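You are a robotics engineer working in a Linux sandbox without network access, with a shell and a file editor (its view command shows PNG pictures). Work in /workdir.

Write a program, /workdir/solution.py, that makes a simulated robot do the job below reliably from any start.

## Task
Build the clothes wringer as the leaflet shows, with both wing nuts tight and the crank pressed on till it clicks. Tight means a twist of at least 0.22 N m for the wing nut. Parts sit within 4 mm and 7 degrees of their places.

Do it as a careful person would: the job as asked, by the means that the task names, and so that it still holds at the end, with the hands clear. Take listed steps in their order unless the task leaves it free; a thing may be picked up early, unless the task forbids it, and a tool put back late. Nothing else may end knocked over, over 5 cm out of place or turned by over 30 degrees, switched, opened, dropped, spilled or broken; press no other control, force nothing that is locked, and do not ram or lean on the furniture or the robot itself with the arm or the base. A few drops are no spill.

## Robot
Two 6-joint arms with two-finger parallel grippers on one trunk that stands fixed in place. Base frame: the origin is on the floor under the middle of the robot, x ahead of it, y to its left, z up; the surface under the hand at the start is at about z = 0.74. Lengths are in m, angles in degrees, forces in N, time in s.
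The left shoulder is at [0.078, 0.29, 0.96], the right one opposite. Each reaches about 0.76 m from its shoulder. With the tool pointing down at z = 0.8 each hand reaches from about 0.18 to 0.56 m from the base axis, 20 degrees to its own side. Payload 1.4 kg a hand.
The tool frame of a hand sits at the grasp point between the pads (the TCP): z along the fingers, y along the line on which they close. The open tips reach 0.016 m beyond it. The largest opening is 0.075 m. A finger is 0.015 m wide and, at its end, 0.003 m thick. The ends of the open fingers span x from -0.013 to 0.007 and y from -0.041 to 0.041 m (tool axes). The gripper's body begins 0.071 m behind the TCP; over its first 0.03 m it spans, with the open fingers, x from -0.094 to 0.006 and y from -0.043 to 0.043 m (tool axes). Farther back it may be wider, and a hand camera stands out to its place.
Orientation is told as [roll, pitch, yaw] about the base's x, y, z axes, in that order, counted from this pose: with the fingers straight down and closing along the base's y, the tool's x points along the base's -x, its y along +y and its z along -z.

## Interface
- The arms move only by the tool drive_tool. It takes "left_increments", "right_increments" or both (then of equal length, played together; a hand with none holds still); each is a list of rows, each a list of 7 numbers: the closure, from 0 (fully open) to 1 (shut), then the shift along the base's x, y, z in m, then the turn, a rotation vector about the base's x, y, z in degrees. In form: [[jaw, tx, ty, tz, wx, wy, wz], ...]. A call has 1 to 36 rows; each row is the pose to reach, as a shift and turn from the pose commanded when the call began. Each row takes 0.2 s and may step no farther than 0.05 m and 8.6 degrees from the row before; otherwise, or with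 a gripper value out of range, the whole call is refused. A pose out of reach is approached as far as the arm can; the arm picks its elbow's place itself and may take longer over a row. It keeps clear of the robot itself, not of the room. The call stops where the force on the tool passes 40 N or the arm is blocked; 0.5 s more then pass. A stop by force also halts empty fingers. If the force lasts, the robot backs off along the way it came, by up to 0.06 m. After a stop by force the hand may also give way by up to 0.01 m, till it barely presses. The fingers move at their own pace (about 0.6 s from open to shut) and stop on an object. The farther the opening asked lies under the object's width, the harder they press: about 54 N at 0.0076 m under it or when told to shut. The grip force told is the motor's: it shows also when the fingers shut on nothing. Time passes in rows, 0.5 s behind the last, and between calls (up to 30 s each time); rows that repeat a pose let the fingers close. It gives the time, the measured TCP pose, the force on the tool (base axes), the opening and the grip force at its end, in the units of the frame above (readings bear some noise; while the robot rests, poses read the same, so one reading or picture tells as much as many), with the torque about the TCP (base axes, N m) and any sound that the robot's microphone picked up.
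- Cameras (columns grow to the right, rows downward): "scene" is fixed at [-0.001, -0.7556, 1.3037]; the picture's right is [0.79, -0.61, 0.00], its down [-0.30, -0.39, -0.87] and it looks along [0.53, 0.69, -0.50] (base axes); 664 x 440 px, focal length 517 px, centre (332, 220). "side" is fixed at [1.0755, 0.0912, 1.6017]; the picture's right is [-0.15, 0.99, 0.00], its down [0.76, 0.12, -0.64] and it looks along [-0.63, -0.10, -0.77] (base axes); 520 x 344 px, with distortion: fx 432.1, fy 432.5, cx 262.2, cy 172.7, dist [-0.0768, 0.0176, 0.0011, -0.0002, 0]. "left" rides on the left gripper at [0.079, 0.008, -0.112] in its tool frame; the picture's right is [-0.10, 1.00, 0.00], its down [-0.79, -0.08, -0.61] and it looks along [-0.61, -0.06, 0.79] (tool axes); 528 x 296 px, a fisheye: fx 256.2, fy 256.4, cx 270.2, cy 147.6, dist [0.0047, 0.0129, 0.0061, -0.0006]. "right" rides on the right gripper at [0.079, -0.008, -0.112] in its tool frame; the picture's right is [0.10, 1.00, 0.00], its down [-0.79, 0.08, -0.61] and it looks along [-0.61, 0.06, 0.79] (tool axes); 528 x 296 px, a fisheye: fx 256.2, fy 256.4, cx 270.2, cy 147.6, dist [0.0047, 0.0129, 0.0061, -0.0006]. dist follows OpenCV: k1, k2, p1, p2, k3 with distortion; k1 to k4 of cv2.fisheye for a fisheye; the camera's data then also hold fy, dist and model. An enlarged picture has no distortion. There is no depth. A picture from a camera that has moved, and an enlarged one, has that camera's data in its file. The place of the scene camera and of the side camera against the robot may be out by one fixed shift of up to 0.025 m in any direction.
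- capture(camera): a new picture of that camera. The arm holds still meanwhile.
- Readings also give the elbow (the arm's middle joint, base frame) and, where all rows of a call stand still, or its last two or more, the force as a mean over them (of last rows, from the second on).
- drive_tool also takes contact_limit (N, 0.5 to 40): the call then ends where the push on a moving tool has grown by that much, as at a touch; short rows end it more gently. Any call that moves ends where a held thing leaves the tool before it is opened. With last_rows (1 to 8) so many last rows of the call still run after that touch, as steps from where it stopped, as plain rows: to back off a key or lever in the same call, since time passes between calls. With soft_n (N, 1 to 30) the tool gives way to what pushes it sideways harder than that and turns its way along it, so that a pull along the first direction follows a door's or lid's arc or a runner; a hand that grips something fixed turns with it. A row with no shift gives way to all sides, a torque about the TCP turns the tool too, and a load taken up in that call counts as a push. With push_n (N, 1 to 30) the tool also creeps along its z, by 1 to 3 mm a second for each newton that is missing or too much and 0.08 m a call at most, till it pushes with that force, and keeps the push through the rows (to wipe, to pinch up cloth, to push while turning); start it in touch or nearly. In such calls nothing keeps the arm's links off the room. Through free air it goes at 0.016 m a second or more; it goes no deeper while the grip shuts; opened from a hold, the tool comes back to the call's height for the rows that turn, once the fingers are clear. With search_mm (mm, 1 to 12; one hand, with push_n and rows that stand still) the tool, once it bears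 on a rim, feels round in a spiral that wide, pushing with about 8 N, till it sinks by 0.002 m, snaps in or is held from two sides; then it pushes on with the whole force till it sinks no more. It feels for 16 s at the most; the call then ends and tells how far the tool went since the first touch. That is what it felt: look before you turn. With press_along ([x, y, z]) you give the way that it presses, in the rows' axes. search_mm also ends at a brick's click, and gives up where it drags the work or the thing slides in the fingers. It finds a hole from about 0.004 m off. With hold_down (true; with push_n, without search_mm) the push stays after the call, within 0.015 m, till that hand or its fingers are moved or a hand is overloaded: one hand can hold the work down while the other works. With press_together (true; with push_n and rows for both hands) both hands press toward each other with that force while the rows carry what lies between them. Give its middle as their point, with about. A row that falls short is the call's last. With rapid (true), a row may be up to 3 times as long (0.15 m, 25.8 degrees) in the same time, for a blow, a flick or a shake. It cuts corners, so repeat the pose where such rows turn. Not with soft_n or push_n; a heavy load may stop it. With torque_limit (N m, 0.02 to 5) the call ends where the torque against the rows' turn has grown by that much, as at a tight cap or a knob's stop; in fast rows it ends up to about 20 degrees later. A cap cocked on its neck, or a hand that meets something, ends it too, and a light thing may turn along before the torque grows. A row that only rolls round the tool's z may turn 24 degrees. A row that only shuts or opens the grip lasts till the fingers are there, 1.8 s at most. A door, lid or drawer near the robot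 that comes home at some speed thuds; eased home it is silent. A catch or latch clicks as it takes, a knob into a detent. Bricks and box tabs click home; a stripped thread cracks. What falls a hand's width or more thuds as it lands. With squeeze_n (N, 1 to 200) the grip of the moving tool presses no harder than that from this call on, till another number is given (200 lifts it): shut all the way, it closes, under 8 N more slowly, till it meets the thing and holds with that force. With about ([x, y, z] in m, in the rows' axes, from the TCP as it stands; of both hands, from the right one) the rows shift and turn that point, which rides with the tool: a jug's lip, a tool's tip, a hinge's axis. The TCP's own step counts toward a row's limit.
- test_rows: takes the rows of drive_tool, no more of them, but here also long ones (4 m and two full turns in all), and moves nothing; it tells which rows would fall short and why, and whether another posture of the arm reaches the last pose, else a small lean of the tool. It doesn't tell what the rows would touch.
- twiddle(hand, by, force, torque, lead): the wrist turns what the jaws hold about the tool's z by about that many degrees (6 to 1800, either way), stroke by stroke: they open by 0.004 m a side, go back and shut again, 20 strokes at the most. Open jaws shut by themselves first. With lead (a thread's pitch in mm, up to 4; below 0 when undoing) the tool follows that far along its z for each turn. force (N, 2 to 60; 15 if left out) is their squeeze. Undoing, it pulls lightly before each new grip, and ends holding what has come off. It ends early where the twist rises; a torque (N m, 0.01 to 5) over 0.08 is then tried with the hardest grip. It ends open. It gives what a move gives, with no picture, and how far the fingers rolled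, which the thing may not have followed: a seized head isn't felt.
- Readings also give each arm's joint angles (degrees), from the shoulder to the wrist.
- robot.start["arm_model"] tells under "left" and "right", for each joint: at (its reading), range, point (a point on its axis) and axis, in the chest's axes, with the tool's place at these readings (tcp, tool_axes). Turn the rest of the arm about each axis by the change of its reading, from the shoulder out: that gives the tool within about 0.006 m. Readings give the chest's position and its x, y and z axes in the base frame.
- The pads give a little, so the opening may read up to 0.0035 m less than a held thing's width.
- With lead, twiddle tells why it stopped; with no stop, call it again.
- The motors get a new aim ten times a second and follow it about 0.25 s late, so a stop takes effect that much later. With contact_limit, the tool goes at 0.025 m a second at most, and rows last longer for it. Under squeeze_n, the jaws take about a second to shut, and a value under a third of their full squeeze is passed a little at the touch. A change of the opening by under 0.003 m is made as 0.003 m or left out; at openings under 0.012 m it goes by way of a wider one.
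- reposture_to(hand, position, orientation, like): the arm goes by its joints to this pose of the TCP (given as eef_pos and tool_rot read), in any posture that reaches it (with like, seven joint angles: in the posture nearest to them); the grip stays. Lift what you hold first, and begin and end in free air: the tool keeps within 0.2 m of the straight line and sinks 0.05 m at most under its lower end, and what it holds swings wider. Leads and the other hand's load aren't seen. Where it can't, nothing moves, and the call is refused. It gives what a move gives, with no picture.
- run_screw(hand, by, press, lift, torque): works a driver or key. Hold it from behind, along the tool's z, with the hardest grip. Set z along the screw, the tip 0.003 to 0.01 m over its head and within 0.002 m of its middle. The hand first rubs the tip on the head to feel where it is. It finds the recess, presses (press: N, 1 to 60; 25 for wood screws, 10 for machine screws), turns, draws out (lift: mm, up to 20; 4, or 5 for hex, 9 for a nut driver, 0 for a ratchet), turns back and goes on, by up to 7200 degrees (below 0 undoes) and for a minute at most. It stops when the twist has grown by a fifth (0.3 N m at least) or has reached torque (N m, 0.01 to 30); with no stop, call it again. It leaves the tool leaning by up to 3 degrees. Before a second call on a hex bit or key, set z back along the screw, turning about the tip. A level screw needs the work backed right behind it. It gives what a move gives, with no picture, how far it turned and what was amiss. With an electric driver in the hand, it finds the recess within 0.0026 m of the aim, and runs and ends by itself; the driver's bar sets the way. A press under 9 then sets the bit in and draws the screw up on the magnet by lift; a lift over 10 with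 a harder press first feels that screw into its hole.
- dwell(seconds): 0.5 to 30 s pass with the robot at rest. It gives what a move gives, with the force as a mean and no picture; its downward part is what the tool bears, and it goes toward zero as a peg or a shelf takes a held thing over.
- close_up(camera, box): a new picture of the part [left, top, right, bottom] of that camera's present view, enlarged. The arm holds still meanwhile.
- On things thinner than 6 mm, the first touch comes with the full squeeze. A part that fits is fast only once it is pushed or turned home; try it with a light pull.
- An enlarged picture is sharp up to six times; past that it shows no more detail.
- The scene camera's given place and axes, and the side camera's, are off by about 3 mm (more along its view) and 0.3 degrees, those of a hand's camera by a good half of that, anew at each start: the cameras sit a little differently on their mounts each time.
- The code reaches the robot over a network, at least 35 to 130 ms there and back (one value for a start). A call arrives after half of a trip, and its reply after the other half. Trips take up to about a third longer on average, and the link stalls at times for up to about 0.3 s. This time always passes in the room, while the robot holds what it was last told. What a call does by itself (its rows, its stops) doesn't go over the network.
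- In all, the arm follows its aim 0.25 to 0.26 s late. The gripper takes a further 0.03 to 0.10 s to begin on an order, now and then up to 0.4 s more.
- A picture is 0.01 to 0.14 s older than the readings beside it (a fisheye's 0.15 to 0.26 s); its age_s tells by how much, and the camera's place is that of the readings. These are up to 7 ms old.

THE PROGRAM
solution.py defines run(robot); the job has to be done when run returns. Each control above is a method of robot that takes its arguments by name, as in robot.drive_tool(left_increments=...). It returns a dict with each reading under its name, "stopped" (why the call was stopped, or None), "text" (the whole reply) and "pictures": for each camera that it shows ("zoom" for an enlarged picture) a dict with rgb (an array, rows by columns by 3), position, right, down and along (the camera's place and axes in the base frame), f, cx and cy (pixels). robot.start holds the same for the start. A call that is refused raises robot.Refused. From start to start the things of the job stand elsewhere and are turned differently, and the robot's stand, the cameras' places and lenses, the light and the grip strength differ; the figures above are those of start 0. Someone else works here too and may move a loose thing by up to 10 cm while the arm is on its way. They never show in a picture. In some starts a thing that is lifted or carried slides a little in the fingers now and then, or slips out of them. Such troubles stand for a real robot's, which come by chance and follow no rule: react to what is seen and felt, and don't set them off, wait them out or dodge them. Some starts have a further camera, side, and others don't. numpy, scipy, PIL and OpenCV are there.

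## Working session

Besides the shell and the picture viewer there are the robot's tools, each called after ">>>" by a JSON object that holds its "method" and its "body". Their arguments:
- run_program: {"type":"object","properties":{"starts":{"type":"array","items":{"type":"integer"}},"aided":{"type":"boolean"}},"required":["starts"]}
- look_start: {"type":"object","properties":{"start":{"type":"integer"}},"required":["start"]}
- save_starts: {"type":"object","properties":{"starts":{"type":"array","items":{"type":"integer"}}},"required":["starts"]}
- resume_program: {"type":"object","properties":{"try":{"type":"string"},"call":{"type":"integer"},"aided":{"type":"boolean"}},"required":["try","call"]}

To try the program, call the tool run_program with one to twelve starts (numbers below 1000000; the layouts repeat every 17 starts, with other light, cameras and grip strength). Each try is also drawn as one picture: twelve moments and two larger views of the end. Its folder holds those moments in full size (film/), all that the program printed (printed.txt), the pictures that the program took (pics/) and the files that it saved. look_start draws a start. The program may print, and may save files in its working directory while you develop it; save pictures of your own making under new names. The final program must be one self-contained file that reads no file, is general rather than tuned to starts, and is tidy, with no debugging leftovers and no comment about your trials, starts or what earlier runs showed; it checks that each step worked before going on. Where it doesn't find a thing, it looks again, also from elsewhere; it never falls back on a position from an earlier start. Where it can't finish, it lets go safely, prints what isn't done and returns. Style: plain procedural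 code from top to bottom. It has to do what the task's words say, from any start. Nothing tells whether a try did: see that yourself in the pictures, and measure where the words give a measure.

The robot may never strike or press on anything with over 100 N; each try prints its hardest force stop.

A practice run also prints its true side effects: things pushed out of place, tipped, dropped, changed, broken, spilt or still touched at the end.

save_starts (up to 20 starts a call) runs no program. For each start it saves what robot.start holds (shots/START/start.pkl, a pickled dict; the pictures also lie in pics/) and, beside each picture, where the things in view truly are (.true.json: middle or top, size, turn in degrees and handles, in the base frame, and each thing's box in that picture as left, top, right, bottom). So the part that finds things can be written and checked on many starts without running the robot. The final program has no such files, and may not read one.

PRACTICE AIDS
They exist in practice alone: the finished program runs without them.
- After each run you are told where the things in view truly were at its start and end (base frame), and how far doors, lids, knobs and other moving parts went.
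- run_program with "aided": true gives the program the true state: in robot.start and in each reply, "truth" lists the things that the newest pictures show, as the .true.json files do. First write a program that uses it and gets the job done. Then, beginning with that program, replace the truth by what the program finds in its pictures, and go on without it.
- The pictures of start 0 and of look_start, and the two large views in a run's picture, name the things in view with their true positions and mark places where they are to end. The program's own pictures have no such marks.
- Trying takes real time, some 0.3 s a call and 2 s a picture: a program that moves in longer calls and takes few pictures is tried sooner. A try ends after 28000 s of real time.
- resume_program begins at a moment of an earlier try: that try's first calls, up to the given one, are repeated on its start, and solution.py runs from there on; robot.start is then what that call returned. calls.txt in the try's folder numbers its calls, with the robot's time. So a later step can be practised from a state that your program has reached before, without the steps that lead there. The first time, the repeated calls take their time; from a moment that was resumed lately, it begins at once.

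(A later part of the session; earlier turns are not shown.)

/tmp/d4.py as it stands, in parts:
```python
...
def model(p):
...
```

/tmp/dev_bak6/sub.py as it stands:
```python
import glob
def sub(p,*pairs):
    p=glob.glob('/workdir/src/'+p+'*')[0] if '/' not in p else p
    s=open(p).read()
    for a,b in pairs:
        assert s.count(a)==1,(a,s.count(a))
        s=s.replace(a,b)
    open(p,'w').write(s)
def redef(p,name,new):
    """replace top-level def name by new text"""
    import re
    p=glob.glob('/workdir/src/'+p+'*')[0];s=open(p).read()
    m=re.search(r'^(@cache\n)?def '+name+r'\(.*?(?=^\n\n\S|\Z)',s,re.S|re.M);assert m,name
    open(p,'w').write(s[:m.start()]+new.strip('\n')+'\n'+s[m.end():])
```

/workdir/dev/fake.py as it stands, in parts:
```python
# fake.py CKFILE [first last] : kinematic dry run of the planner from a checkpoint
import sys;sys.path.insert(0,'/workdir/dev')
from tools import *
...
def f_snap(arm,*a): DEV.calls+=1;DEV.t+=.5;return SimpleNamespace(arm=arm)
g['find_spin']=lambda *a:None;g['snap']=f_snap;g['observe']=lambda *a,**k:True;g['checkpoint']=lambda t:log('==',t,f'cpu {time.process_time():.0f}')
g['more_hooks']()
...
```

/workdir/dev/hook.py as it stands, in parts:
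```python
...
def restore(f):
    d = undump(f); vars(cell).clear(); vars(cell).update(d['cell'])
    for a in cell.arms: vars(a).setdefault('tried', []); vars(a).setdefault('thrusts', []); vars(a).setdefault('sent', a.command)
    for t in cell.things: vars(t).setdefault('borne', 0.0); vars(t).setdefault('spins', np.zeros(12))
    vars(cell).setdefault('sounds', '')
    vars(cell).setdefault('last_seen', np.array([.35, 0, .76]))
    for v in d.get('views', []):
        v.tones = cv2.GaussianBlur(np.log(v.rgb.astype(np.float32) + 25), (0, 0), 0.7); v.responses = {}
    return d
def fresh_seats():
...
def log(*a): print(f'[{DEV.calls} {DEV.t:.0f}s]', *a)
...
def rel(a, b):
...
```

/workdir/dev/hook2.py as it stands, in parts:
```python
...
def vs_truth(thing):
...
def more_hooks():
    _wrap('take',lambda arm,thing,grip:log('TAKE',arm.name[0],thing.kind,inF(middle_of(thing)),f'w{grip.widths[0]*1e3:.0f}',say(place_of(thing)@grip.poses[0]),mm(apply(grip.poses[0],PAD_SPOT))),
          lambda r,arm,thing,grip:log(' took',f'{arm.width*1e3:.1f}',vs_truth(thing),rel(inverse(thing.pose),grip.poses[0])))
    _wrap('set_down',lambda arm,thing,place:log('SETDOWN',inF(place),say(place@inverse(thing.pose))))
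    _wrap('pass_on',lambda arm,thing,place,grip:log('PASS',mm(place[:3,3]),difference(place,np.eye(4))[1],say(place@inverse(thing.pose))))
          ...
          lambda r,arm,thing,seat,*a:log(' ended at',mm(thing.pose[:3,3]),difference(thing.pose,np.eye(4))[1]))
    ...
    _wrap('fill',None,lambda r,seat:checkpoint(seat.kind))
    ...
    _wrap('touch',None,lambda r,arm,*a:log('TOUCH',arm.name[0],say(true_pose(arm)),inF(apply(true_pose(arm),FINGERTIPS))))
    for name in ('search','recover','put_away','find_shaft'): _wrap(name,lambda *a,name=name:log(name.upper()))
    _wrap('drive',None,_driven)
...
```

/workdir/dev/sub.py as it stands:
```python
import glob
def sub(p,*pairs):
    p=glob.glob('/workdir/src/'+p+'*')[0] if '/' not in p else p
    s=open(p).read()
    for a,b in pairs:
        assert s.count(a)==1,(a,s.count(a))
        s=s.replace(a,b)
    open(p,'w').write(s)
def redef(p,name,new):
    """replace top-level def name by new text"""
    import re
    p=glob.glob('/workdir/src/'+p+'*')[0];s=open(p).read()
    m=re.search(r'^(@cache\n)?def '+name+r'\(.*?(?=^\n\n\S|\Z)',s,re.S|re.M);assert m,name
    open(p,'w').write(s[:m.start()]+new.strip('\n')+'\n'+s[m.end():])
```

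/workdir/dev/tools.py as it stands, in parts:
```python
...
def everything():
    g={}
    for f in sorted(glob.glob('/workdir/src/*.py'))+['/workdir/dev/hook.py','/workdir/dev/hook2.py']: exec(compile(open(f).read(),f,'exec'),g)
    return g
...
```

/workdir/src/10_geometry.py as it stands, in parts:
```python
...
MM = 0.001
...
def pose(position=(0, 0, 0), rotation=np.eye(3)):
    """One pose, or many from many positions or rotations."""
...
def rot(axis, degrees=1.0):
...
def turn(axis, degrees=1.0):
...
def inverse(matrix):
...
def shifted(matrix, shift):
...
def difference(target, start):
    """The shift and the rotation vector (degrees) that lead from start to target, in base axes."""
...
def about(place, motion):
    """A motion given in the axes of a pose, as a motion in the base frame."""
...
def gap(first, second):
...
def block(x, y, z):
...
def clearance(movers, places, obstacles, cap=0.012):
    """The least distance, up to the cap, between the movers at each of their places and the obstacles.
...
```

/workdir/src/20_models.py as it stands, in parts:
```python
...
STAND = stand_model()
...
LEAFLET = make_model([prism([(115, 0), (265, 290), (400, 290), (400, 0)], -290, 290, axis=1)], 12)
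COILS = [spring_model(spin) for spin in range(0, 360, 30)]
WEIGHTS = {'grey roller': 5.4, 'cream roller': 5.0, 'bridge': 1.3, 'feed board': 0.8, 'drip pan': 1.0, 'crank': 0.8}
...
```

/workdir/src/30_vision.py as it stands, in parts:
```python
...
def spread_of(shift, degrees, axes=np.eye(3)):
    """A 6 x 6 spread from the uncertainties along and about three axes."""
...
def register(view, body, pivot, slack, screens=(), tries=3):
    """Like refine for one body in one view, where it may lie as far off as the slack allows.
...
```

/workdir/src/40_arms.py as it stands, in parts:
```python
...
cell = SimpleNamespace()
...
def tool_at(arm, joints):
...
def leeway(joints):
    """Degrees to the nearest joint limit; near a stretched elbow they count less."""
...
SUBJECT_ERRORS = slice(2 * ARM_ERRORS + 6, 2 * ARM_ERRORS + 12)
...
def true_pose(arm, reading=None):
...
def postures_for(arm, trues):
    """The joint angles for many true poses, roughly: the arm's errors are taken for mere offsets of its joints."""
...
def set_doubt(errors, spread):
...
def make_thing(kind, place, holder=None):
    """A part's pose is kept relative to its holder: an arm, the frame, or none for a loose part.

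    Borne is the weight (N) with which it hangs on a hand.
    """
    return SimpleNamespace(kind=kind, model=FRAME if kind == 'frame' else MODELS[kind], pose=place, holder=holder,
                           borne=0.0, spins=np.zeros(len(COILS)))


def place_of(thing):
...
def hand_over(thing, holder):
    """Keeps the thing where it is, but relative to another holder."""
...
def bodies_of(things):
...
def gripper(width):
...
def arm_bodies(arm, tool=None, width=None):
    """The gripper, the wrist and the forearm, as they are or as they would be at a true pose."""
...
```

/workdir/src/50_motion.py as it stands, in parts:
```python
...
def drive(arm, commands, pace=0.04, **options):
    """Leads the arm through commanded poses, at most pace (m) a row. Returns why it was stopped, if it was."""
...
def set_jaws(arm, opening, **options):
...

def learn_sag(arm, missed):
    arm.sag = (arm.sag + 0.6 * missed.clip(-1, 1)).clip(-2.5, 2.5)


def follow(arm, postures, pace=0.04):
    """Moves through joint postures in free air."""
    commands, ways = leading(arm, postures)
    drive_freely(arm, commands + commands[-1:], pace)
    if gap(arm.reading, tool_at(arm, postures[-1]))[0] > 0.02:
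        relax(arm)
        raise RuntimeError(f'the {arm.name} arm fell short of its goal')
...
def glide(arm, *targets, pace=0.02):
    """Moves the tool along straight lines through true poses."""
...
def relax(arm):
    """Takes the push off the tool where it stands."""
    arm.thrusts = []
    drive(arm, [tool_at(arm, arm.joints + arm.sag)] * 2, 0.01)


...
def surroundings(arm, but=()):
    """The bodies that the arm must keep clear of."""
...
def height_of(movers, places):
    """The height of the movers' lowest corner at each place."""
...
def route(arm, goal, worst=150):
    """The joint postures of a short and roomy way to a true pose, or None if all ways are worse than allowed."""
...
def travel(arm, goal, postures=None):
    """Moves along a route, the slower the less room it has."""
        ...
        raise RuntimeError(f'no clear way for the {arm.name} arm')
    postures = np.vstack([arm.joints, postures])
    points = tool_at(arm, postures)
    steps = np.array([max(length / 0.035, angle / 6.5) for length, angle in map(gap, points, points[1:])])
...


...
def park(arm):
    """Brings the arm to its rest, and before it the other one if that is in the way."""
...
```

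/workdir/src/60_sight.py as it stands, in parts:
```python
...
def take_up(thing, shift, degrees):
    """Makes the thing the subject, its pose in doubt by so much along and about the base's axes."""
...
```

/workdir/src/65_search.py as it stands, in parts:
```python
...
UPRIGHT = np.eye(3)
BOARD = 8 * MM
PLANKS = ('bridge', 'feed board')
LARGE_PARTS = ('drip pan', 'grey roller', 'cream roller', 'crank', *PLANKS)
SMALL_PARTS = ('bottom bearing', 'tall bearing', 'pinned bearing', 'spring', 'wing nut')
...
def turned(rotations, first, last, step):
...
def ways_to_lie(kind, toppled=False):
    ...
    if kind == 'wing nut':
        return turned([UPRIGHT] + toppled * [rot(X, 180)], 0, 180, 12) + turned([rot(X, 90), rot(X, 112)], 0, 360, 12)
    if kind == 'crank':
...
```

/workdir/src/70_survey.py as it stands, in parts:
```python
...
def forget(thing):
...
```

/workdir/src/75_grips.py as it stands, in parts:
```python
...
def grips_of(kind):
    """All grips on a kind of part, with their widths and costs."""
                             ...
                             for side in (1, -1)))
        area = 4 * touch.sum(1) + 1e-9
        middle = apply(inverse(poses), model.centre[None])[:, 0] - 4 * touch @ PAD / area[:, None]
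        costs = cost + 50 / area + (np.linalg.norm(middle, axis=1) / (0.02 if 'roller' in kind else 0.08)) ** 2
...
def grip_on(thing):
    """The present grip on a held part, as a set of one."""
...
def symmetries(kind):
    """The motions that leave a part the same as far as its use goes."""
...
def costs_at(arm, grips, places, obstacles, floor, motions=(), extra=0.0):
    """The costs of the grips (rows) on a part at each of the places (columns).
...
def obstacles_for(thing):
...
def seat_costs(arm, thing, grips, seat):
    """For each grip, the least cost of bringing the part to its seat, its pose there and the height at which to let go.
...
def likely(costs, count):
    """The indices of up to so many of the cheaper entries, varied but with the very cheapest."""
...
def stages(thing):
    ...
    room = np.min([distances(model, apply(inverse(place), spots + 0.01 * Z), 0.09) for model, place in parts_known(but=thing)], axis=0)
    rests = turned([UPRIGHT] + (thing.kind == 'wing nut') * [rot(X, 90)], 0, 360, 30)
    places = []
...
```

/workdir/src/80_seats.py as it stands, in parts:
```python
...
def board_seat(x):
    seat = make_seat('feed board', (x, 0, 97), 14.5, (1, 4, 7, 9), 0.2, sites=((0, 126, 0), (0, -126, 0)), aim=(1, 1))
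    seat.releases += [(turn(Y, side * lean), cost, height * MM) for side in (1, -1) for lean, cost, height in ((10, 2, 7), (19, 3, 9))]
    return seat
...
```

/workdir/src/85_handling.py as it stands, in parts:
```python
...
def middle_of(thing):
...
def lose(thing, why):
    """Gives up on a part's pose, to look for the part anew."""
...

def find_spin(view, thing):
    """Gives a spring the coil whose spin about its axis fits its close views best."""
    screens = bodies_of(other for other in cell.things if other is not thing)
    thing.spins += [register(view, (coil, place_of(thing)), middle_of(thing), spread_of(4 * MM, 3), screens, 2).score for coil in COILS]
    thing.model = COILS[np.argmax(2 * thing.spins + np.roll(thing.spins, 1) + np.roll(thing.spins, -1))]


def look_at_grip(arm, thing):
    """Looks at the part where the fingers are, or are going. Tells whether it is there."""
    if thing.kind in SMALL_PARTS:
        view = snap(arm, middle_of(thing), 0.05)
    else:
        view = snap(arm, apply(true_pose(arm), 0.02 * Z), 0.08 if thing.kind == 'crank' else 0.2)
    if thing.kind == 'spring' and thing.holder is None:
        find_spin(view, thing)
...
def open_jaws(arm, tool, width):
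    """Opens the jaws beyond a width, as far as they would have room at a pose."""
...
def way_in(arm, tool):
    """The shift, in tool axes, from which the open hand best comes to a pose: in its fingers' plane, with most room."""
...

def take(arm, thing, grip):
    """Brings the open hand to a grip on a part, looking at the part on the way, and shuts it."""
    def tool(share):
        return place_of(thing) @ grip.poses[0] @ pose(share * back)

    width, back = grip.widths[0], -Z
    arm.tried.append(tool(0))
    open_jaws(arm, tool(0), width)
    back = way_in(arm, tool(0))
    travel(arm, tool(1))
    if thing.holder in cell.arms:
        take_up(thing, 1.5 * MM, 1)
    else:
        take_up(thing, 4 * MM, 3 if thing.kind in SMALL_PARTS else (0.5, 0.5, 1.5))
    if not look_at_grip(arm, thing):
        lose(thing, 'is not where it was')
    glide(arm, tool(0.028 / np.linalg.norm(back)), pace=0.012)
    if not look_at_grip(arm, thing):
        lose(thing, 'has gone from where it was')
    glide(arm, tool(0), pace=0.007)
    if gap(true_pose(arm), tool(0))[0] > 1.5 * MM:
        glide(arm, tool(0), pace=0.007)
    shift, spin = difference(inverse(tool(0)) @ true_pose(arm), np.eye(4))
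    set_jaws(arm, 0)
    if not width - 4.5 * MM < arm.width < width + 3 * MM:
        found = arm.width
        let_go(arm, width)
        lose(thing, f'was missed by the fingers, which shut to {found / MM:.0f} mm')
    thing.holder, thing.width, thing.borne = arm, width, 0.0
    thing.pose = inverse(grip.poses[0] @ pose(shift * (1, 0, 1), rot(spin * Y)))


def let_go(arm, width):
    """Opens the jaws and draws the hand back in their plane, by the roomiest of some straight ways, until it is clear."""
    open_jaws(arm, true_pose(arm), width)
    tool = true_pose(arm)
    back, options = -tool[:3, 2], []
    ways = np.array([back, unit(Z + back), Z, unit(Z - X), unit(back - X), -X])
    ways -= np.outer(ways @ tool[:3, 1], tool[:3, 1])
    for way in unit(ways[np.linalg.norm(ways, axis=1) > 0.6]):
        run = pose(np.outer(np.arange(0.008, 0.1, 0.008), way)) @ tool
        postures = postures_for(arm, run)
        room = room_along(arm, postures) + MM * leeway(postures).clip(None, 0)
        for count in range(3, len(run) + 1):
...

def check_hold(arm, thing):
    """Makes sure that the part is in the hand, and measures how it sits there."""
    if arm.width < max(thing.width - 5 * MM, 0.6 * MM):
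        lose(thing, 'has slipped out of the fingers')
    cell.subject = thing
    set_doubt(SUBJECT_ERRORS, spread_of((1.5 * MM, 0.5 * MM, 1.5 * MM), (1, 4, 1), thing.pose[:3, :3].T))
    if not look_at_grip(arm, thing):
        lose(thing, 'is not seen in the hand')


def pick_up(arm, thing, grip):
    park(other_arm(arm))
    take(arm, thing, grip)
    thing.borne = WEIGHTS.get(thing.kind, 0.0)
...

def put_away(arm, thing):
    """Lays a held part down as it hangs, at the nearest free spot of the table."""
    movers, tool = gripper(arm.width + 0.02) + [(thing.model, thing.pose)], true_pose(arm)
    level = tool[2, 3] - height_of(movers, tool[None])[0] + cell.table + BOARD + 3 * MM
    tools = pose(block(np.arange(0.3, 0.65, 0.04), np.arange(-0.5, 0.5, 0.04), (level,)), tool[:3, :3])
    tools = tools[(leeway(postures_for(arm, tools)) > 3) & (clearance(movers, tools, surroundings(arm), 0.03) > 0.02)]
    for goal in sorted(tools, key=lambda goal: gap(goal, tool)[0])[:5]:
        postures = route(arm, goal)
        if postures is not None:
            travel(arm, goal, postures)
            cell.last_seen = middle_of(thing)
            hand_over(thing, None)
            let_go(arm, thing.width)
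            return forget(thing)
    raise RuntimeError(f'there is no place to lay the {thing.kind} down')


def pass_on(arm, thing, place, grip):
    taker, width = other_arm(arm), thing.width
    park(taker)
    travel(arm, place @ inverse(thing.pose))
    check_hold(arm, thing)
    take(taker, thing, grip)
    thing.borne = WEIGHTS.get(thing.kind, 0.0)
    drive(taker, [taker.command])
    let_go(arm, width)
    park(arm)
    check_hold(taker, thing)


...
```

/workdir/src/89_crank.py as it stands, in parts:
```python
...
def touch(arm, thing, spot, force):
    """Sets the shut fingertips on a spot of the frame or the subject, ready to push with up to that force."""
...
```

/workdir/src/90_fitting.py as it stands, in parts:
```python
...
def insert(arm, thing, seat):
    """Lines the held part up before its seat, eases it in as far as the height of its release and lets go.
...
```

```bash
cd /workdir; cat > /tmp/e.py <<'E'
import sys;sys.path.insert(0,'/workdir/dev')
from sub import *
redef('50','learn_sag','''
def learn_sag(arm, missed):
    """Takes over most of what the joints missed, but little of a miss so wide that something must have been in the way."""
    arm.sag = arm.sag + 0.7 * missed / max(1, gap(tool_at(arm, arm.joints + missed), arm.reading)[0] / 0.008, np.abs(missed).max() / 5)


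def limit_sag(arm):
    """A large sag only holds for the posture in which it was learnt."""
    arm.sag = arm.sag / max(1, np.abs(arm.sag).max())
''')
sub('50',("    arm.thrusts = []\n    drive(arm, [tool_at(arm, arm.joints + arm.sag)] * 2, 0.01)","    arm.thrusts = []\n    limit_sag(arm)\n    drive(arm, [tool_at(arm, arm.joints + arm.sag)] * 2, 0.01)"),
 ("    postures = np.vstack([arm.joints, postures])\n","    limit_sag(arm)\n    postures = np.vstack([arm.joints, postures])\n"))
sub('65',("turned([rot(X, 90), rot(X, 112)], 0, 360, 12)","turned(NUT_ON_ITS_SIDE + toppled * [rot(X, 112)], 0, 360, 12)"),
 ("BOARD = 8 * MM\n","NUT_ON_ITS_SIDE = [rot(X, 90) @ rot(Z, roll) for roll in (19, -19)]\nBOARD = 8 * MM\n"))
sub('75',("(thing.kind == 'wing nut') * [rot(X, 90)]","(thing.kind == 'wing nut') * NUT_ON_ITS_SIDE"),
 ("        area = 4 * touch.sum(1) + 1e-9\n","        area = 4 * touch.sum(1) + 1e-9\n"))
redef('85','find_spin','''
def find_spin(view, thing):
    """Gives a spring the coil whose spin about its axis fits its close views best."""
    thing.spins += [likeness(view, thing, coil, thing.pose) for coil in COILS]
    thing.model = COILS[np.argmax(2 * thing.spins + np.roll(thing.spins, 1) + np.roll(thing.spins, -1))]


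def find_side(view, thing):
    """Finds out on which wing a nut rests, or which way up a bottom bearing is; these look much alike."""
    turns = [turn(Z, 38), turn(Z, -38)] if thing.kind == 'wing nut' else [about(pose(thing.model.centre), turn(X, 180))]
    place = max((thing.pose @ motion for motion in turns), key=lambda place: likeness(view, thing, thing.model, place))
    if likeness(view, thing, thing.model, place) > likeness(view, thing, thing.model, thing.pose) + 0.03:
        thing.pose = place
''')
sub('85',("def find_spin(view, thing):",'''def likeness(view, thing, model, place):
    screens = bodies_of(other for other in cell.things if other is not thing)
    return register(view, (model, place), middle_of(thing), spread_of(4 * MM, 3), screens, 2).score


def find_spin(view, thing):'''),
 ("        find_spin(view, thing)\n","        find_spin(view, thing)\n    if thing.kind in ('wing nut', 'bottom bearing') and thing.holder is None:\n        find_side(view, thing)\n"))
redef('85','take','''
def take(arm, thing, grip):
    """Brings the open hand to a grip on a part, looking at the part on the way, and shuts it.

    It stops short if the part turns out to lie so differently that the grip has to be chosen anew. Tells whether it took it.
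    """
    def tool(share):
        return place_of(thing) @ grip.poses[0] @ pose(share * back)

    width, back = grip.widths[0], -Z
    arm.tried.append(tool(0))
    open_jaws(arm, tool(0), width)
    back = way_in(arm, tool(0))
    travel(arm, tool(1))
    if thing.holder in cell.arms:
        take_up(thing, 1.5 * MM, 1)
    else:
        take_up(thing, 4 * MM, 3 if thing.kind in SMALL_PARTS else (0.5, 0.5, 1.5))
    for share, pace, leave in ((0.028 / np.linalg.norm(back), 0.012, 0.02), (0, 0.007, 0.012), (0, 0.007, 0.006)):
        aimed = tool(0)
        if not look_at_grip(arm, thing):
            draw_back(arm)
            lose(thing, 'is not where it was')
        length, angle = gap(tool(0), aimed)
        if length > leave or angle > 800 * leave:
            draw_back(arm)
            return False
        if gap(true_pose(arm), tool(share))[0] > 1.5 * MM:
            glide(arm, tool(share), pace=pace)
    shift, spin = difference(inverse(tool(0)) @ true_pose(arm), np.eye(4))
    set_jaws(arm, 0)
    if not width - 4.5 * MM < arm.width < width + 3 * MM or arm.width < 0.6 * MM:
        found = arm.width
        let_go(arm, found)
        lose(thing, f'was missed by the fingers, which shut to {found / MM:.0f} mm')
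    thing.holder, thing.width, thing.borne = arm, width, 0.0
    thing.pose = inverse(grip.poses[0] @ pose(shift * (1, 0, 1), rot(spin * Y)))
    return True
''')
sub('85',('''def let_go(arm, width):
    """Opens the jaws and draws the hand back in their plane, by the roomiest of some straight ways, until it is clear."""
    open_jaws(arm, true_pose(arm), width)
    tool = true_pose(arm)
''','''def let_go(arm, width):
    """Opens the jaws and draws back. Jaws that have shut on nothing stay shut, or they might spread inside something."""
    if width > 0.6 * MM:
        open_jaws(arm, true_pose(arm), width)
    draw_back(arm)


def draw_back(arm):
    """Draws the hand back in its fingers' plane, by the roomiest of some straight ways, until it is clear."""
    tool = true_pose(arm)
'''),
('''    take(arm, thing, grip)
    thing.borne = WEIGHTS.get(thing.kind, 0.0)
    glide(arm, shifted(true_pose(arm), 0.04 * Z), pace=0.012)
    check_hold(arm, thing)
''','''    if take(arm, thing, grip):
        thing.borne, thing.home = WEIGHTS.get(thing.kind, 0.0), place_of(thing)
        glide(arm, shifted(true_pose(arm), 0.04 * Z), pace=0.012)
        check_hold(arm, thing)
'''),
('''    take(taker, thing, grip)
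    thing.borne = WEIGHTS.get(thing.kind, 0.0)
    drive(taker, [taker.command])
    let_go(arm, width)
    park(arm)
    check_hold(taker, thing)
''','''    if take(taker, thing, grip):
        thing.borne = WEIGHTS.get(thing.kind, 0.0)
        drive(taker, [taker.command])
        let_go(arm, width)
        park(arm)
        check_hold(taker, thing)
'''))
E
python3 /tmp/e.py; cat dev/fake.py; cat dev/fake2.py | head -40
```

```text
# fake.py CKFILE [first last] : kinematic dry run of the planner from a checkpoint
import sys;sys.path.insert(0,'/workdir/dev')
from tools import *
g=everything();globals().update(g)
def f_drive(arm,commands,pace=.04,**o):
    motor=arm.joints;n=0
    for a,b in zip([arm.command]+list(commands),commands):
        l,an=gap(a,b);n+=int(max(l/pace,an/min(7.5,400*pace)))+1
    for j in joints_for(arm,np.array(commands))-arm.sag: motor=motor.clip(j-LAG,j+LAG)
    follow_play(arm,commands);arm.command=commands[-1]
    if leeway(motor)<-1: log('  !! leeway',motor)
    arm.joints=motor;arm.reading=tool_at(arm,motor);arm.width=arm.opening if arm.opening>0 else FK.width
    DEV.calls+=1;DEV.t+=.2*n+.7
FK=SimpleNamespace(width=0)
g['drive']=f_drive
def f_snap(arm,*a): DEV.calls+=1;DEV.t+=.5;return SimpleNamespace(arm=arm)
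g['find_spin']=lambda *a:None;g['snap']=f_snap;g['observe']=lambda *a,**k:True;g['checkpoint']=lambda t:log('==',t,f'cpu {time.process_time():.0f}')
g['more_hooks']()
_t=g['take']
def f_take(arm,thing,grip,*a,**k): FK.width=grip.widths[0];return _t(arm,thing,grip,*a,**k)
g['take']=f_take
FR=SimpleNamespace(Refused=ZeroDivisionError)
def f_tighten(seat): seat.done=True
g['tighten']=lambda s:None;g['sits']=lambda *a:True;g['slide_on']=lambda *a:True;g['push']=lambda *a:setattr(cell,'sounds','snap'*(a[0].side<0));g['regain_frame']=lambda:None;g['start_thread']=lambda *a:True
_r=restore
def restore(f):
    d=_r(f);cell.robot=FR;return d
if __name__=='__main__':
    f=sys.argv[1];f=f if '/' in f else f'/workdir/ck/{f}.pkl'
    restore(f);cell.seats=leaflet_seats()
    a,b=(map(int,sys.argv[2:4]) if len(sys.argv)>3 else (0,17))
    for k,seat in enumerate(cell.seats[:b]):
        if k<a:
            th=[t for t in held_by(None) if t.kind==seat.kind][0];th.holder,th.pose,seat.part=cell.frame,seat.place,th;seat.done=True
        else:
            try: g['fill'](seat)
            except Exception: traceback.print_exc(limit=-3,file=sys.stdout);dump(dict(cell=vars(cell)),'/tmp/fail.pkl');break
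import sys;sys.path.insert(0,'/workdir/dev')
from fake import *
restore(sys.argv[1]);g['fresh_seats']()
for seat in cell.seats[:int(sys.argv[2])]:
    if seat.part is None: g['fill'](seat)
```

```bash
cd /workdir; cat > /tmp/e.py <<'E'
import sys;sys.path.insert(0,'/workdir/dev')
from sub import *
redef('85','lose','''
def in_fingers(thing):
    return thing.holder in cell.arms and thing.holder.width > max(thing.width - 5 * MM, 0.6 * MM)


def lose(thing, why):
    """Gives up on a part's pose, to look for the part anew, unless a hand still has it."""
    if not in_fingers(thing):
        cell.last_seen = middle_of(thing)
        forget(thing)
    raise RuntimeError(f'the {thing.kind} {why}')
''')
redef('85','check_hold','''
def check_hold(arm, thing):
    """Makes sure that the part is in the hand, and measures how it sits there. One that can't be made out is laid down."""
    if not in_fingers(thing):
        lose(thing, 'has slipped out of the fingers')
    cell.subject = thing
    for scale in (1, 4):
        set_doubt(SUBJECT_ERRORS, scale ** 2 * spread_of((1.5 * MM, 0.5 * MM, 1.5 * MM), (1, 4, 1), thing.pose[:3, :3].T))
        if look_at_grip(arm, thing):
            return
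    put_away(arm, thing)
    lose(thing, 'is not seen in the hand')
''')
redef('85','put_away','''
def put_away(arm, thing):
    """Lays a held part down where it was taken from, or else as it hangs at the nearest free spot of the table."""
    movers, tool = gripper(arm.width + 0.02) + [(thing.model, thing.pose)], true_pose(arm)
    level = tool[2, 3] - height_of(movers, tool[None])[0] + cell.table + BOARD + 3 * MM
    spots = block(np.arange(0.3, 0.65, 0.04), np.arange(-0.56, 0.6, 0.04), (level,))
    tools = np.vstack([pose(spots, rotation) for rotation in turned([tool[:3, :3]], -90, 91, 30)])
    tools = tools[leeway(postures_for(arm, tools)) > 3]
    tools = tools[clearance(movers, tools, surroundings(arm), 0.02) > 0.015]
    homes = shifted(thing.home @ symmetries(thing.kind), MM * Z)
    costs = costs_at(arm, grip_on(thing), homes, obstacles_for(thing), cell.table)[0]
    homes = homes[likely(costs, 2 * (thing.home[2, 3] < cell.table + 0.06))] @ inverse(thing.pose)
    for goal in [*homes, *sorted(tools, key=lambda goal: np.dot(gap(goal, tool), (1, 0.002)))[:5]]:
        postures = route(arm, goal, 400)
        if postures is not None:
            travel(arm, goal, postures)
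            hand_over(thing, None)
            return let_go(arm, thing.width)
    raise RuntimeError(f'there is no place to lay the {thing.kind} down')
''')
sub('40',("                           borne=0.0, spins","                           home=place, borne=0.0, spins"),
("    Borne is the weight (N) with which it hangs on a hand.","    Home is where it last lay, borne the weight (N) with which it hangs on a hand."))
sub('/workdir/dev/hook.py',("vars(t).setdefault('borne', 0.0);","vars(t).setdefault('borne', 0.0); vars(t).setdefault('home', t.pose);"))
sub('/workdir/dev/fake.py',("g['find_spin']=lambda *a:None;","g['find_spin']=g['find_side']=lambda *a:None;"))
sub('/workdir/dev/hook2.py',("lambda r,arm,thing,grip:log(' took',f'{arm.width*1e3:.1f}',vs_truth(thing),rel(inverse(thing.pose),grip.poses[0])))","lambda r,arm,thing,grip:log(' took',f'{arm.width*1e3:.1f}',vs_truth(thing),rel(inverse(thing.pose),grip.poses[0])) if r else log(' REPLAN'))"))
E
python3 /tmp/e.py
cat > /tmp/c.py <<'E'
import sys,glob;sys.path.insert(0,'/workdir/dev')
from tools import *
g=everything();globals().update(g)
restore('runs/038_start4/st/ck0879.pkl');fresh_seats()
cell.things=[t for t in cell.things if t.holder is cell.frame or t is cell.frame]
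th=make_thing('feed board',np.eye(4));G=grips_of('feed board')
for c in [(.455,-.04),(.455,.11),(.505,-.09),(.505,.06),(.555,-.09),(.555,.01),(.555,.11),(.605,-.04),(.605,.06)]:
    cell.frame.pose=pose((*c,.74));cell.table=.74;cell.fixtures=[(STAND,np.eye(4)),(LEAFLET,cell.frame.pose)]
    out=[]
    for lean,h in ((0,4),(0,7),(0,9),(0,10.5),(6,9),(10,7),(10,9),(19,9)):
        seat=board_seat(56.5);seat.releases=[(turn(Y,s*lean),0,h*MM) for s in ((1,-1) if lean else (1,))]
        out.append(f'l{lean}h{h}:'+'/'.join(f'{(G.costs+seat_costs(a,th,G,seat)[0]).min():.1f}' for a in cell.arms))
    print(c,*out,flush=True)
E
time python3 /tmp/c.py
```

```text
(0.455, -0.04) l0h4:inf/inf l0h7:inf/inf l0h9:6.5/6.5 l0h10.5:5.5/5.5 l6h9:5.5/5.3 l10h7:6.1/5.8 l10h9:5.1/5.1 l19h9:4.7/5.1
(0.455, 0.11) l0h4:inf/inf l0h7:inf/inf l0h9:7.2/6.0 l0h10.5:6.0/5.0 l6h9:5.5/5.1 l10h7:5.9/6.0 l10h9:5.6/5.0 l19h9:5.5/4.6
(0.505, -0.09) l0h4:inf/inf l0h7:inf/inf l0h9:6.0/6.5 l0h10.5:5.0/5.3 l6h9:5.0/5.1 l10h7:5.7/5.9 l10h9:4.9/5.2 l19h9:4.6/5.2
(0.505, 0.06) l0h4:inf/inf l0h7:inf/inf l0h9:6.4/6.0 l0h10.5:5.3/5.0 l6h9:5.0/5.0 l10h7:5.8/5.7 l10h9:5.1/4.9 l19h9:5.2/4.6
(0.555, -0.09) l0h4:inf/inf l0h7:inf/inf l0h9:6.0/6.4 l0h10.5:5.0/5.2 l6h9:4.8/5.0 l10h7:5.6/5.9 l10h9:4.9/5.2 l19h9:4.6/5.2
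(0.555, 0.01) l0h4:inf/inf l0h7:inf/inf l0h9:6.2/6.1 l0h10.5:5.1/5.0 l6h9:4.9/4.8 l10h7:5.7/5.6 l10h9:5.0/4.9 l19h9:4.9/4.7
(0.555, 0.11) l0h4:inf/inf l0h7:inf/inf l0h9:6.6/5.9 l0h10.5:5.4/5.0 l6h9:5.2/4.8 l10h7:5.7/5.7 l10h9:5.3/4.9 l19h9:5.3/4.6
(0.605, -0.04) l0h4:inf/inf l0h7:inf/inf l0h9:6.2/6.3 l0h10.5:5.1/5.1 l6h9:4.9/4.9 l10h7:5.6/5.7 l10h9:5.0/5.0 l19h9:4.8/4.9
(0.605, 0.06) l0h4:inf/inf l0h7:inf/inf l0h9:6.3/6.2 l0h10.5:5.2/5.1 l6h9:5.0/4.9 l10h7:5.6/5.7 l10h9:5.1/5.0 l19h9:5.1/4.9
real	0m13.983s
user	0m26.633s
sys	0m0.602s
```

```bash
cd /workdir; cat > /tmp/e.py <<'E'
import sys;sys.path.insert(0,'/workdir/dev')
from sub import *
sub('80',("(turn(Y, side * lean), cost, height * MM) for side in (1, -1) for lean, cost, height in ((10, 2, 7), (19, 3, 9))]","(turn(Y, side * lean), cost, 9 * MM) for side in (1, -1) for lean, cost in ((6, 3.2), (12, 6))]"))
E
python3 /tmp/e.py; export OMP_NUM_THREADS=1 OPENBLAS_NUM_THREADS=1; (python3 -u dev/fake.py 2 0 17 > /tmp/f2.txt 2>&1 &  python3 -u dev/fake.py 9 0 17 > /tmp/f9.txt 2>&1; wait); for s in 2 9; do grep -v -E " M | settle|took|ended|sits|push|==" /tmp/f$s.txt | cut -c1-120 | sed -E 's/ +/ /g'; tail -1 /tmp/f$s.txt; done
```

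```text
[0 0s] TAKE r drip pan [ -5. -238.9 19.9] w1 tilt29 yaw-2 [49.6 40. 16. ]
[10 14s] INSERT r drip pan [ 0. 0. 12.5] h1 tilt31 yaw72
Traceback (most recent call last):
 File "/workdir/src/60_sight.py", line 148, in look_from
 apart = clearance(arm_bodies(arm, tools[index]), np.eye(4)[None], avoid, 0.025)[0]
 ~~~~~~~~~~^^^^^^^^^^^^^^^^^^^
 File "/workdir/src/40_arms.py", line 185, in arm_bodies
 return [(model, tool @ offset) for model, offset in gripper(width)] + [(WRIST, links[4]), (FOREARM, links[3])]
 ~~~~~~~^^^^^^^
 File "/workdir/src/40_arms.py", line 178, in gripper
 return [(FINGERS[side], pose(side * width / 2 * Y)) for side in (1, -1)] + [(HAND, np.eye(4)), (CAMERA, np.eye(4))]
 ~~~~~^~~~~~~
TypeError: unsupported operand type(s) for *: 'int' and 'NoneType'
TypeError: unsupported operand type(s) for *: 'int' and 'NoneType'
[0 0s] TAKE r drip pan [ -10.4 -238. 29.9] w1 tilt1 yaw-147 [-49.6 0. 13. ]
[10 12s] INSERT r drip pan [ 0. 0. 12.5] h1 tilt10 yaw1
Traceback (most recent call last):
 File "/workdir/src/60_sight.py", line 148, in look_from
 apart = clearance(arm_bodies(arm, tools[index]), np.eye(4)[None], avoid, 0.025)[0]
 ~~~~~~~~~~^^^^^^^^^^^^^^^^^^^
 File "/workdir/src/40_arms.py", line 185, in arm_bodies
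 return [(model, tool @ offset) for model, offset in gripper(width)] + [(WRIST, links[4]), (FOREARM, links[3])]
 ~~~~~~~^^^^^^^
 File "/workdir/src/40_arms.py", line 178, in gripper
 return [(FINGERS[side], pose(side * width / 2 * Y)) for side in (1, -1)] + [(HAND, np.eye(4)), (CAMERA, np.eye(4))]
 ~~~~~^~~~~~~
TypeError: unsupported operand type(s) for *: 'int' and 'NoneType'
TypeError: unsupported operand type(s) for *: 'int' and 'NoneType'
```

```bash
cd /workdir; cat > /tmp/e.py <<'E'
import sys;sys.path.insert(0,'/workdir/dev')
from sub import *
sub('60',("arm_bodies(arm, tools[index]), np.eye(4)[None], avoid","arm_bodies(arm, tools[index], arm.width), np.eye(4)[None], avoid"))
E
python3 /tmp/e.py; cat > dev/dry.sh <<'E'
#!/bin/bash
# dry.sh a b S1 S2 : dry runs of two layouts
export OMP_NUM_THREADS=1 OPENBLAS_NUM_THREADS=1; a=$1; b=$2; shift; shift
for s in "$@"; do python3 -u /workdir/dev/fake.py $s $a $b > /tmp/f$s.txt 2>&1 & done; wait
for s in "$@"; do echo "--- $s"; grep -v -E " M | settle|took|ended|sits|push|==" /tmp/f$s.txt | cut -c1-120 | sed -E 's/ +/ /g; s/\[ /[/g'; tail -1 /tmp/f$s.txt; done
E
chmod +x dev/dry.sh; dev/dry.sh 0 17 2 9
```

```text
--- 2
[0 0s] TAKE r drip pan [-5. -238.9 19.9] w1 tilt29 yaw-2 [49.6 40. 16. ]
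[10 14s] INSERT r drip pan [0. 0. 12.5] h1 tilt31 yaw72
[25 42s] TAKE l bottom bearing [-121.6 -18.4 16.3] w27 tilt40 yaw32 [-11. 0. 18.]
[35 54s] INSERT l bottom bearing [0. 126. 70.] h47 tilt40 yaw-1
[51 81s] TAKE r bottom bearing [-241.3 18.7 14.2] w27 tilt43 yaw86 [-11. 0. 18.]
[61 95s] INSERT r bottom bearing [0. -126. 70.] h37 tilt40 yaw-1
[77 126s] TAKE l grey roller [-61.7 218. 28.9] w44 tilt10 yaw-1 [0. -20. 4.]
[87 140s] INSERT l grey roller [0. 0. 89.2] h1 tilt75 yaw9
[107 174s] TAKE l tall bearing [-133.9 -148.1 29.2] w27 tilt60 yaw-1 [-4. 0. 37.]
[117 189s] INSERT l tall bearing [0. 126. 90.] h1 tilt60 yaw-1
[133 220s] TAKE r tall bearing [-115. 114.3 28.4] w27 tilt60 yaw94 [-4. 0. 42.]
[143 233s] INSERT r tall bearing [0. -126. 90.] h1 tilt60 yaw-1
[159 263s] TAKE l cream roller [-59.7 298. 28.7] w44 tilt18 yaw55 [-1. 0. 3.9]
[169 276s] INSERT l cream roller [0. 0. 134.2] h1 tilt46 yaw-15
[186 305s] TAKE l pinned bearing [-225.4 -89.6 24. ] w27 tilt50 yaw-109 [-11. 0. 16.]
[196 318s] INSERT l pinned bearing [0. 126. 135.] h18 tilt50 yaw-1
[212 347s] TAKE r pinned bearing [-133.6 -90.3 21.8] w27 tilt50 yaw-0 [11. 0. 16.]
[222 360s] INSERT r pinned bearing [0. -126. 135.] h18 tilt50 yaw-1
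[238 385s] TAKE l spring [-223.2 -29.3 23.2] w17 tilt39 yaw-75 [0.9 0.3 31.7]
[248 399s] INSERT l spring [0. 126. 153.] h2 tilt40 yaw-1
[264 425s] TAKE r spring [-181.5 -34.8 20.8] w17 tilt36 yaw34 [0.3 -0.9 31.7]
[274 437s] INSERT r spring [0. -126. 153.] h2 tilt40 yaw-1
[290 462s] TAKE r bridge [-61.2 -349.4 22.1] w56 tilt30 yaw-2 [0. -30. 9.]
[300 475s] PASS [296.3 2.1 886.1] [57.99 -15.54 140. ] tilt52 yaw111
[302 479s] TAKE l bridge [-302.2 -51.1 149.8] w12 tilt46 yaw-16 [15. 40. 6.]
[315 500s] INSERT l bridge [0. 0. 185.] h1 tilt90 yaw9
[334 531s] TAKE l wing nut [-187. 103.5 13.9] w36 tilt30 yaw-132 [0. 2.6 17.4]
[344 550s] INSERT l wing nut [-20.7 126. 198. ] h4 tilt60 yaw29
[359 575s] TAKE r wing nut [-221. -139.3 14.7] w36 tilt12 yaw96 [0. 4. 16.2]
[369 594s] INSERT r wing nut [20.7 -126. 198. ] h4 tilt80 yaw59
[384 621s] TAKE l feed board [-60.5 377.3 21.1] w46 tilt50 yaw-1 [0. 0. 7.]
[394 635s] PASS [296.9 -1.8 886.8] [-11.78 43.95 28.43] tilt63 yaw-91
[396 640s] TAKE r feed board [-302.1 -51.2 150. ] w10 tilt69 yaw98 [-13. -131. 5.]
[409 659s] INSERT r feed board [56.5 0. 97. ] h9 tilt90 yaw59
[427 689s] TAKE r feed board [-60.8 -433.3 21.2] w46 tilt21 yaw-1 [0. -30. 7.]
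[437 704s] PASS [378.2 3.1 886.8] [46.7 -26.96 112.74] tilt48 yaw93
[439 710s] TAKE l feed board [-222.3 -49.5 149.8] w10 tilt46 yaw-46 [-10. 40. 5.]
[452 731s] INSERT l feed board [-56.5 0. 97. ] h1 tilt90 yaw9
[470 757s] FIND_SHAFT
[475 771s] TAKE r crank [-179.5 -236.7 17.7] w21 tilt8 yaw9 [0. -40. -54.5]
[485 783s] PASS [309.1 27.5 909.5] [-23.51 -40.73 -56.77] tilt46 yaw106
[487 786s] TAKE l crank [-302.4 -50.8 150.3] w21 tilt57 yaw-110 [0. 9. 0.]
[500 805s] PASS [380. 121.6 917.5] [0. 0. 0.] tilt40 yaw-90
[502 809s] TAKE r crank [-224.7 50.1 150.4] w21 tilt63 yaw59 [0. -40. -54.5]
[515 829s] INSERT r crank [0. -168. 89.2] h6 tilt63 yaw58
[537 865s] TOUCH l tilt70 yaw-71 [-0. 134.7 50. ]
[545 881s] TOUCH r tilt90 yaw64 [0.2 -186.9 88.4]
[549 886s] == crank cpu 90
--- 9
[0 0s] TAKE r drip pan [-10.4 -238. 29.9] w1 tilt1 yaw-147 [-49.6 0. 13. ]
[10 12s] INSERT r drip pan [0. 0. 12.5] h1 tilt10 yaw1
[25 40s] TAKE l bottom bearing [-229.2 0.8 18.1] w27 tilt40 yaw-155 [11. 0. 18.]
[35 55s] INSERT l bottom bearing [0. 126. 70.] h47 tilt40 yaw1
[51 85s] TAKE l bottom bearing [-99.2 -31.4 15.7] w27 tilt39 yaw-128 [-11. 0. 18.]
[52 86s] !! leeway [-38.43 74.77 10.22 95.52 -37.8 45.15]
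[61 100s] SETDOWN [-135.6 41.6 7.4] tilt30 yaw-90
[67 115s] TAKE r bottom bearing [-135.6 41.6 17.4] w27 tilt30 yaw90 [-11. 0. 18.]
[77 129s] INSERT r bottom bearing [0. -126. 70.] h47 tilt30 yaw1
[93 157s] TAKE l grey roller [-67.5 218.1 33. ] w44 tilt10 yaw-178 [0. -20. -4.]
[103 171s] INSERT l grey roller [0. 0. 89.2] h1 tilt75 yaw-10
[120 205s] TAKE l tall bearing [-136.9 144.1 29.2] w27 tilt20 yaw4 [11. 0. 42.]
[130 220s] INSERT l tall bearing [0. 126. 90.] h21 tilt20 yaw1
[146 247s] TAKE r tall bearing [-132. -146.6 29.8] w27 tilt11 yaw4 [-11. 0. 42.]
[156 260s] INSERT r tall bearing [0. -126. 90.] h11 tilt10 yaw1
[172 287s] TAKE l cream roller [-58.5 294.3 28.8] w44 tilt10 yaw2 [0. 0. 4.]
[182 300s] INSERT l cream roller [0. 0. 134.2] h1 tilt31 yaw-19
[202 329s] TAKE l pinned bearing [-107.1 -87.9 21.5] w27 tilt42 yaw7 [11. 0. 16.]
[212 343s] INSERT l pinned bearing [0. 126. 135.] h18 tilt60 yaw1
[228 371s] TAKE r pinned bearing [-133.5 88.8 23.7] w27 tilt21 yaw4 [11. 0. 14.]
[238 386s] INSERT r pinned bearing [0. -126. 135.] h24 tilt20 yaw1
[254 411s] TAKE l spring [-213.2 -76.8 21.9] w17 tilt14 yaw-87 [-0.8 -0.2 25.7]
[264 424s] INSERT l spring [0. 126. 153.] h2 tilt20 yaw1
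[280 452s] TAKE r spring [-252. 52.4 14.8] w17 tilt19 yaw177 [0. 3.4 0.1]
[290 468s] INSERT r spring [0. -126. 153.] h8 tilt70 yaw1
[305 497s] TAKE r bridge [-87.9 -339.4 20.3] w56 tilt30 yaw3 [0. 0. 9.]
[315 510s] INSERT r bridge [0. 0. 185.] h1 tilt30 yaw91
[334 538s] TAKE l wing nut [-202.5 147. 12.3] w36 tilt37 yaw-138 [0. 1.8 8.2]
[344 551s] PASS [300. -92.6 897.2] [100.84 -100.84 41.77] tilt63 yaw-31
[346 556s] TAKE r wing nut [-148.2 -66.3 149.5] w4 tilt65 yaw90 [-10.1 0. 21.9]
[359 577s] INSERT r wing nut [-20.7 126. 198. ] h4 tilt70 yaw61
[374 605s] TAKE l wing nut [-219.5 -122.5 16. ] w36 tilt20 yaw-137 [0. 3.4 9.1]
[384 618s] PASS [380. -89.6 1009.8] [69.28 -69.28 69.28] tilt90 yaw-20
[386 623s] TAKE r wing nut [-67.9 -66.6 269.1] w16 tilt70 yaw90 [-0.8 0. 11.1]
[399 644s] INSERT r wing nut [20.7 -126. 198. ] h4 tilt20 yaw51
[414 671s] TAKE r feed board [-60.5 -431.5 20. ] w46 tilt51 yaw1 [0. -30. 7.]
[424 685s] PASS [300. -100. 1004.8] [0. 0. 180.] tilt50 yaw90
[426 690s] TAKE l feed board [-147.9 -66. 269.4] w10 tilt90 yaw-70 [-17. -131. 5.]
[439 710s] INSERT l feed board [56.5 0. 97. ] h9 tilt90 yaw-69
[457 741s] TAKE l feed board [-60.4 372.3 20.5] w46 tilt20 yaw3 [0. -60. 7.]
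[467 756s] PASS [298.2 -3.1 1006.3] [-23.51 40.73 56.77] tilt48 yaw-93
[469 760s] TAKE r feed board [-146.6 34.2 269.4] w10 tilt48 yaw33 [10. 0. 5.]
[482 782s] INSERT r feed board [-56.5 0. 97. ] h9 tilt84 yaw-19
[499 802s] FIND_SHAFT
[505 820s] TAKE l crank [-180.3 -235.7 21.1] w6 tilt40 yaw-92 [0. -2.8 -30. ]
[515 835s] PASS [352.8 121.6 1009.8] [-0. -90. -0.] tilt40 yaw0
[517 841s] TAKE r crank [-65.9 133.2 268.9] w21 tilt79 yaw41 [0. -40. -54.5]
[530 860s] INSERT r crank [0. -168. 89.2] h6 tilt42 yaw108
[552 897s] TOUCH l tilt75 yaw-74 [0. 134.7 50. ]
[560 910s] TOUCH r tilt75 yaw86 [-0.1 -186.8 88.9]
[564 916s] == crank cpu 105
```

```bash
cd /workdir; python3 dev/build.py
```

```text
(no output)
```

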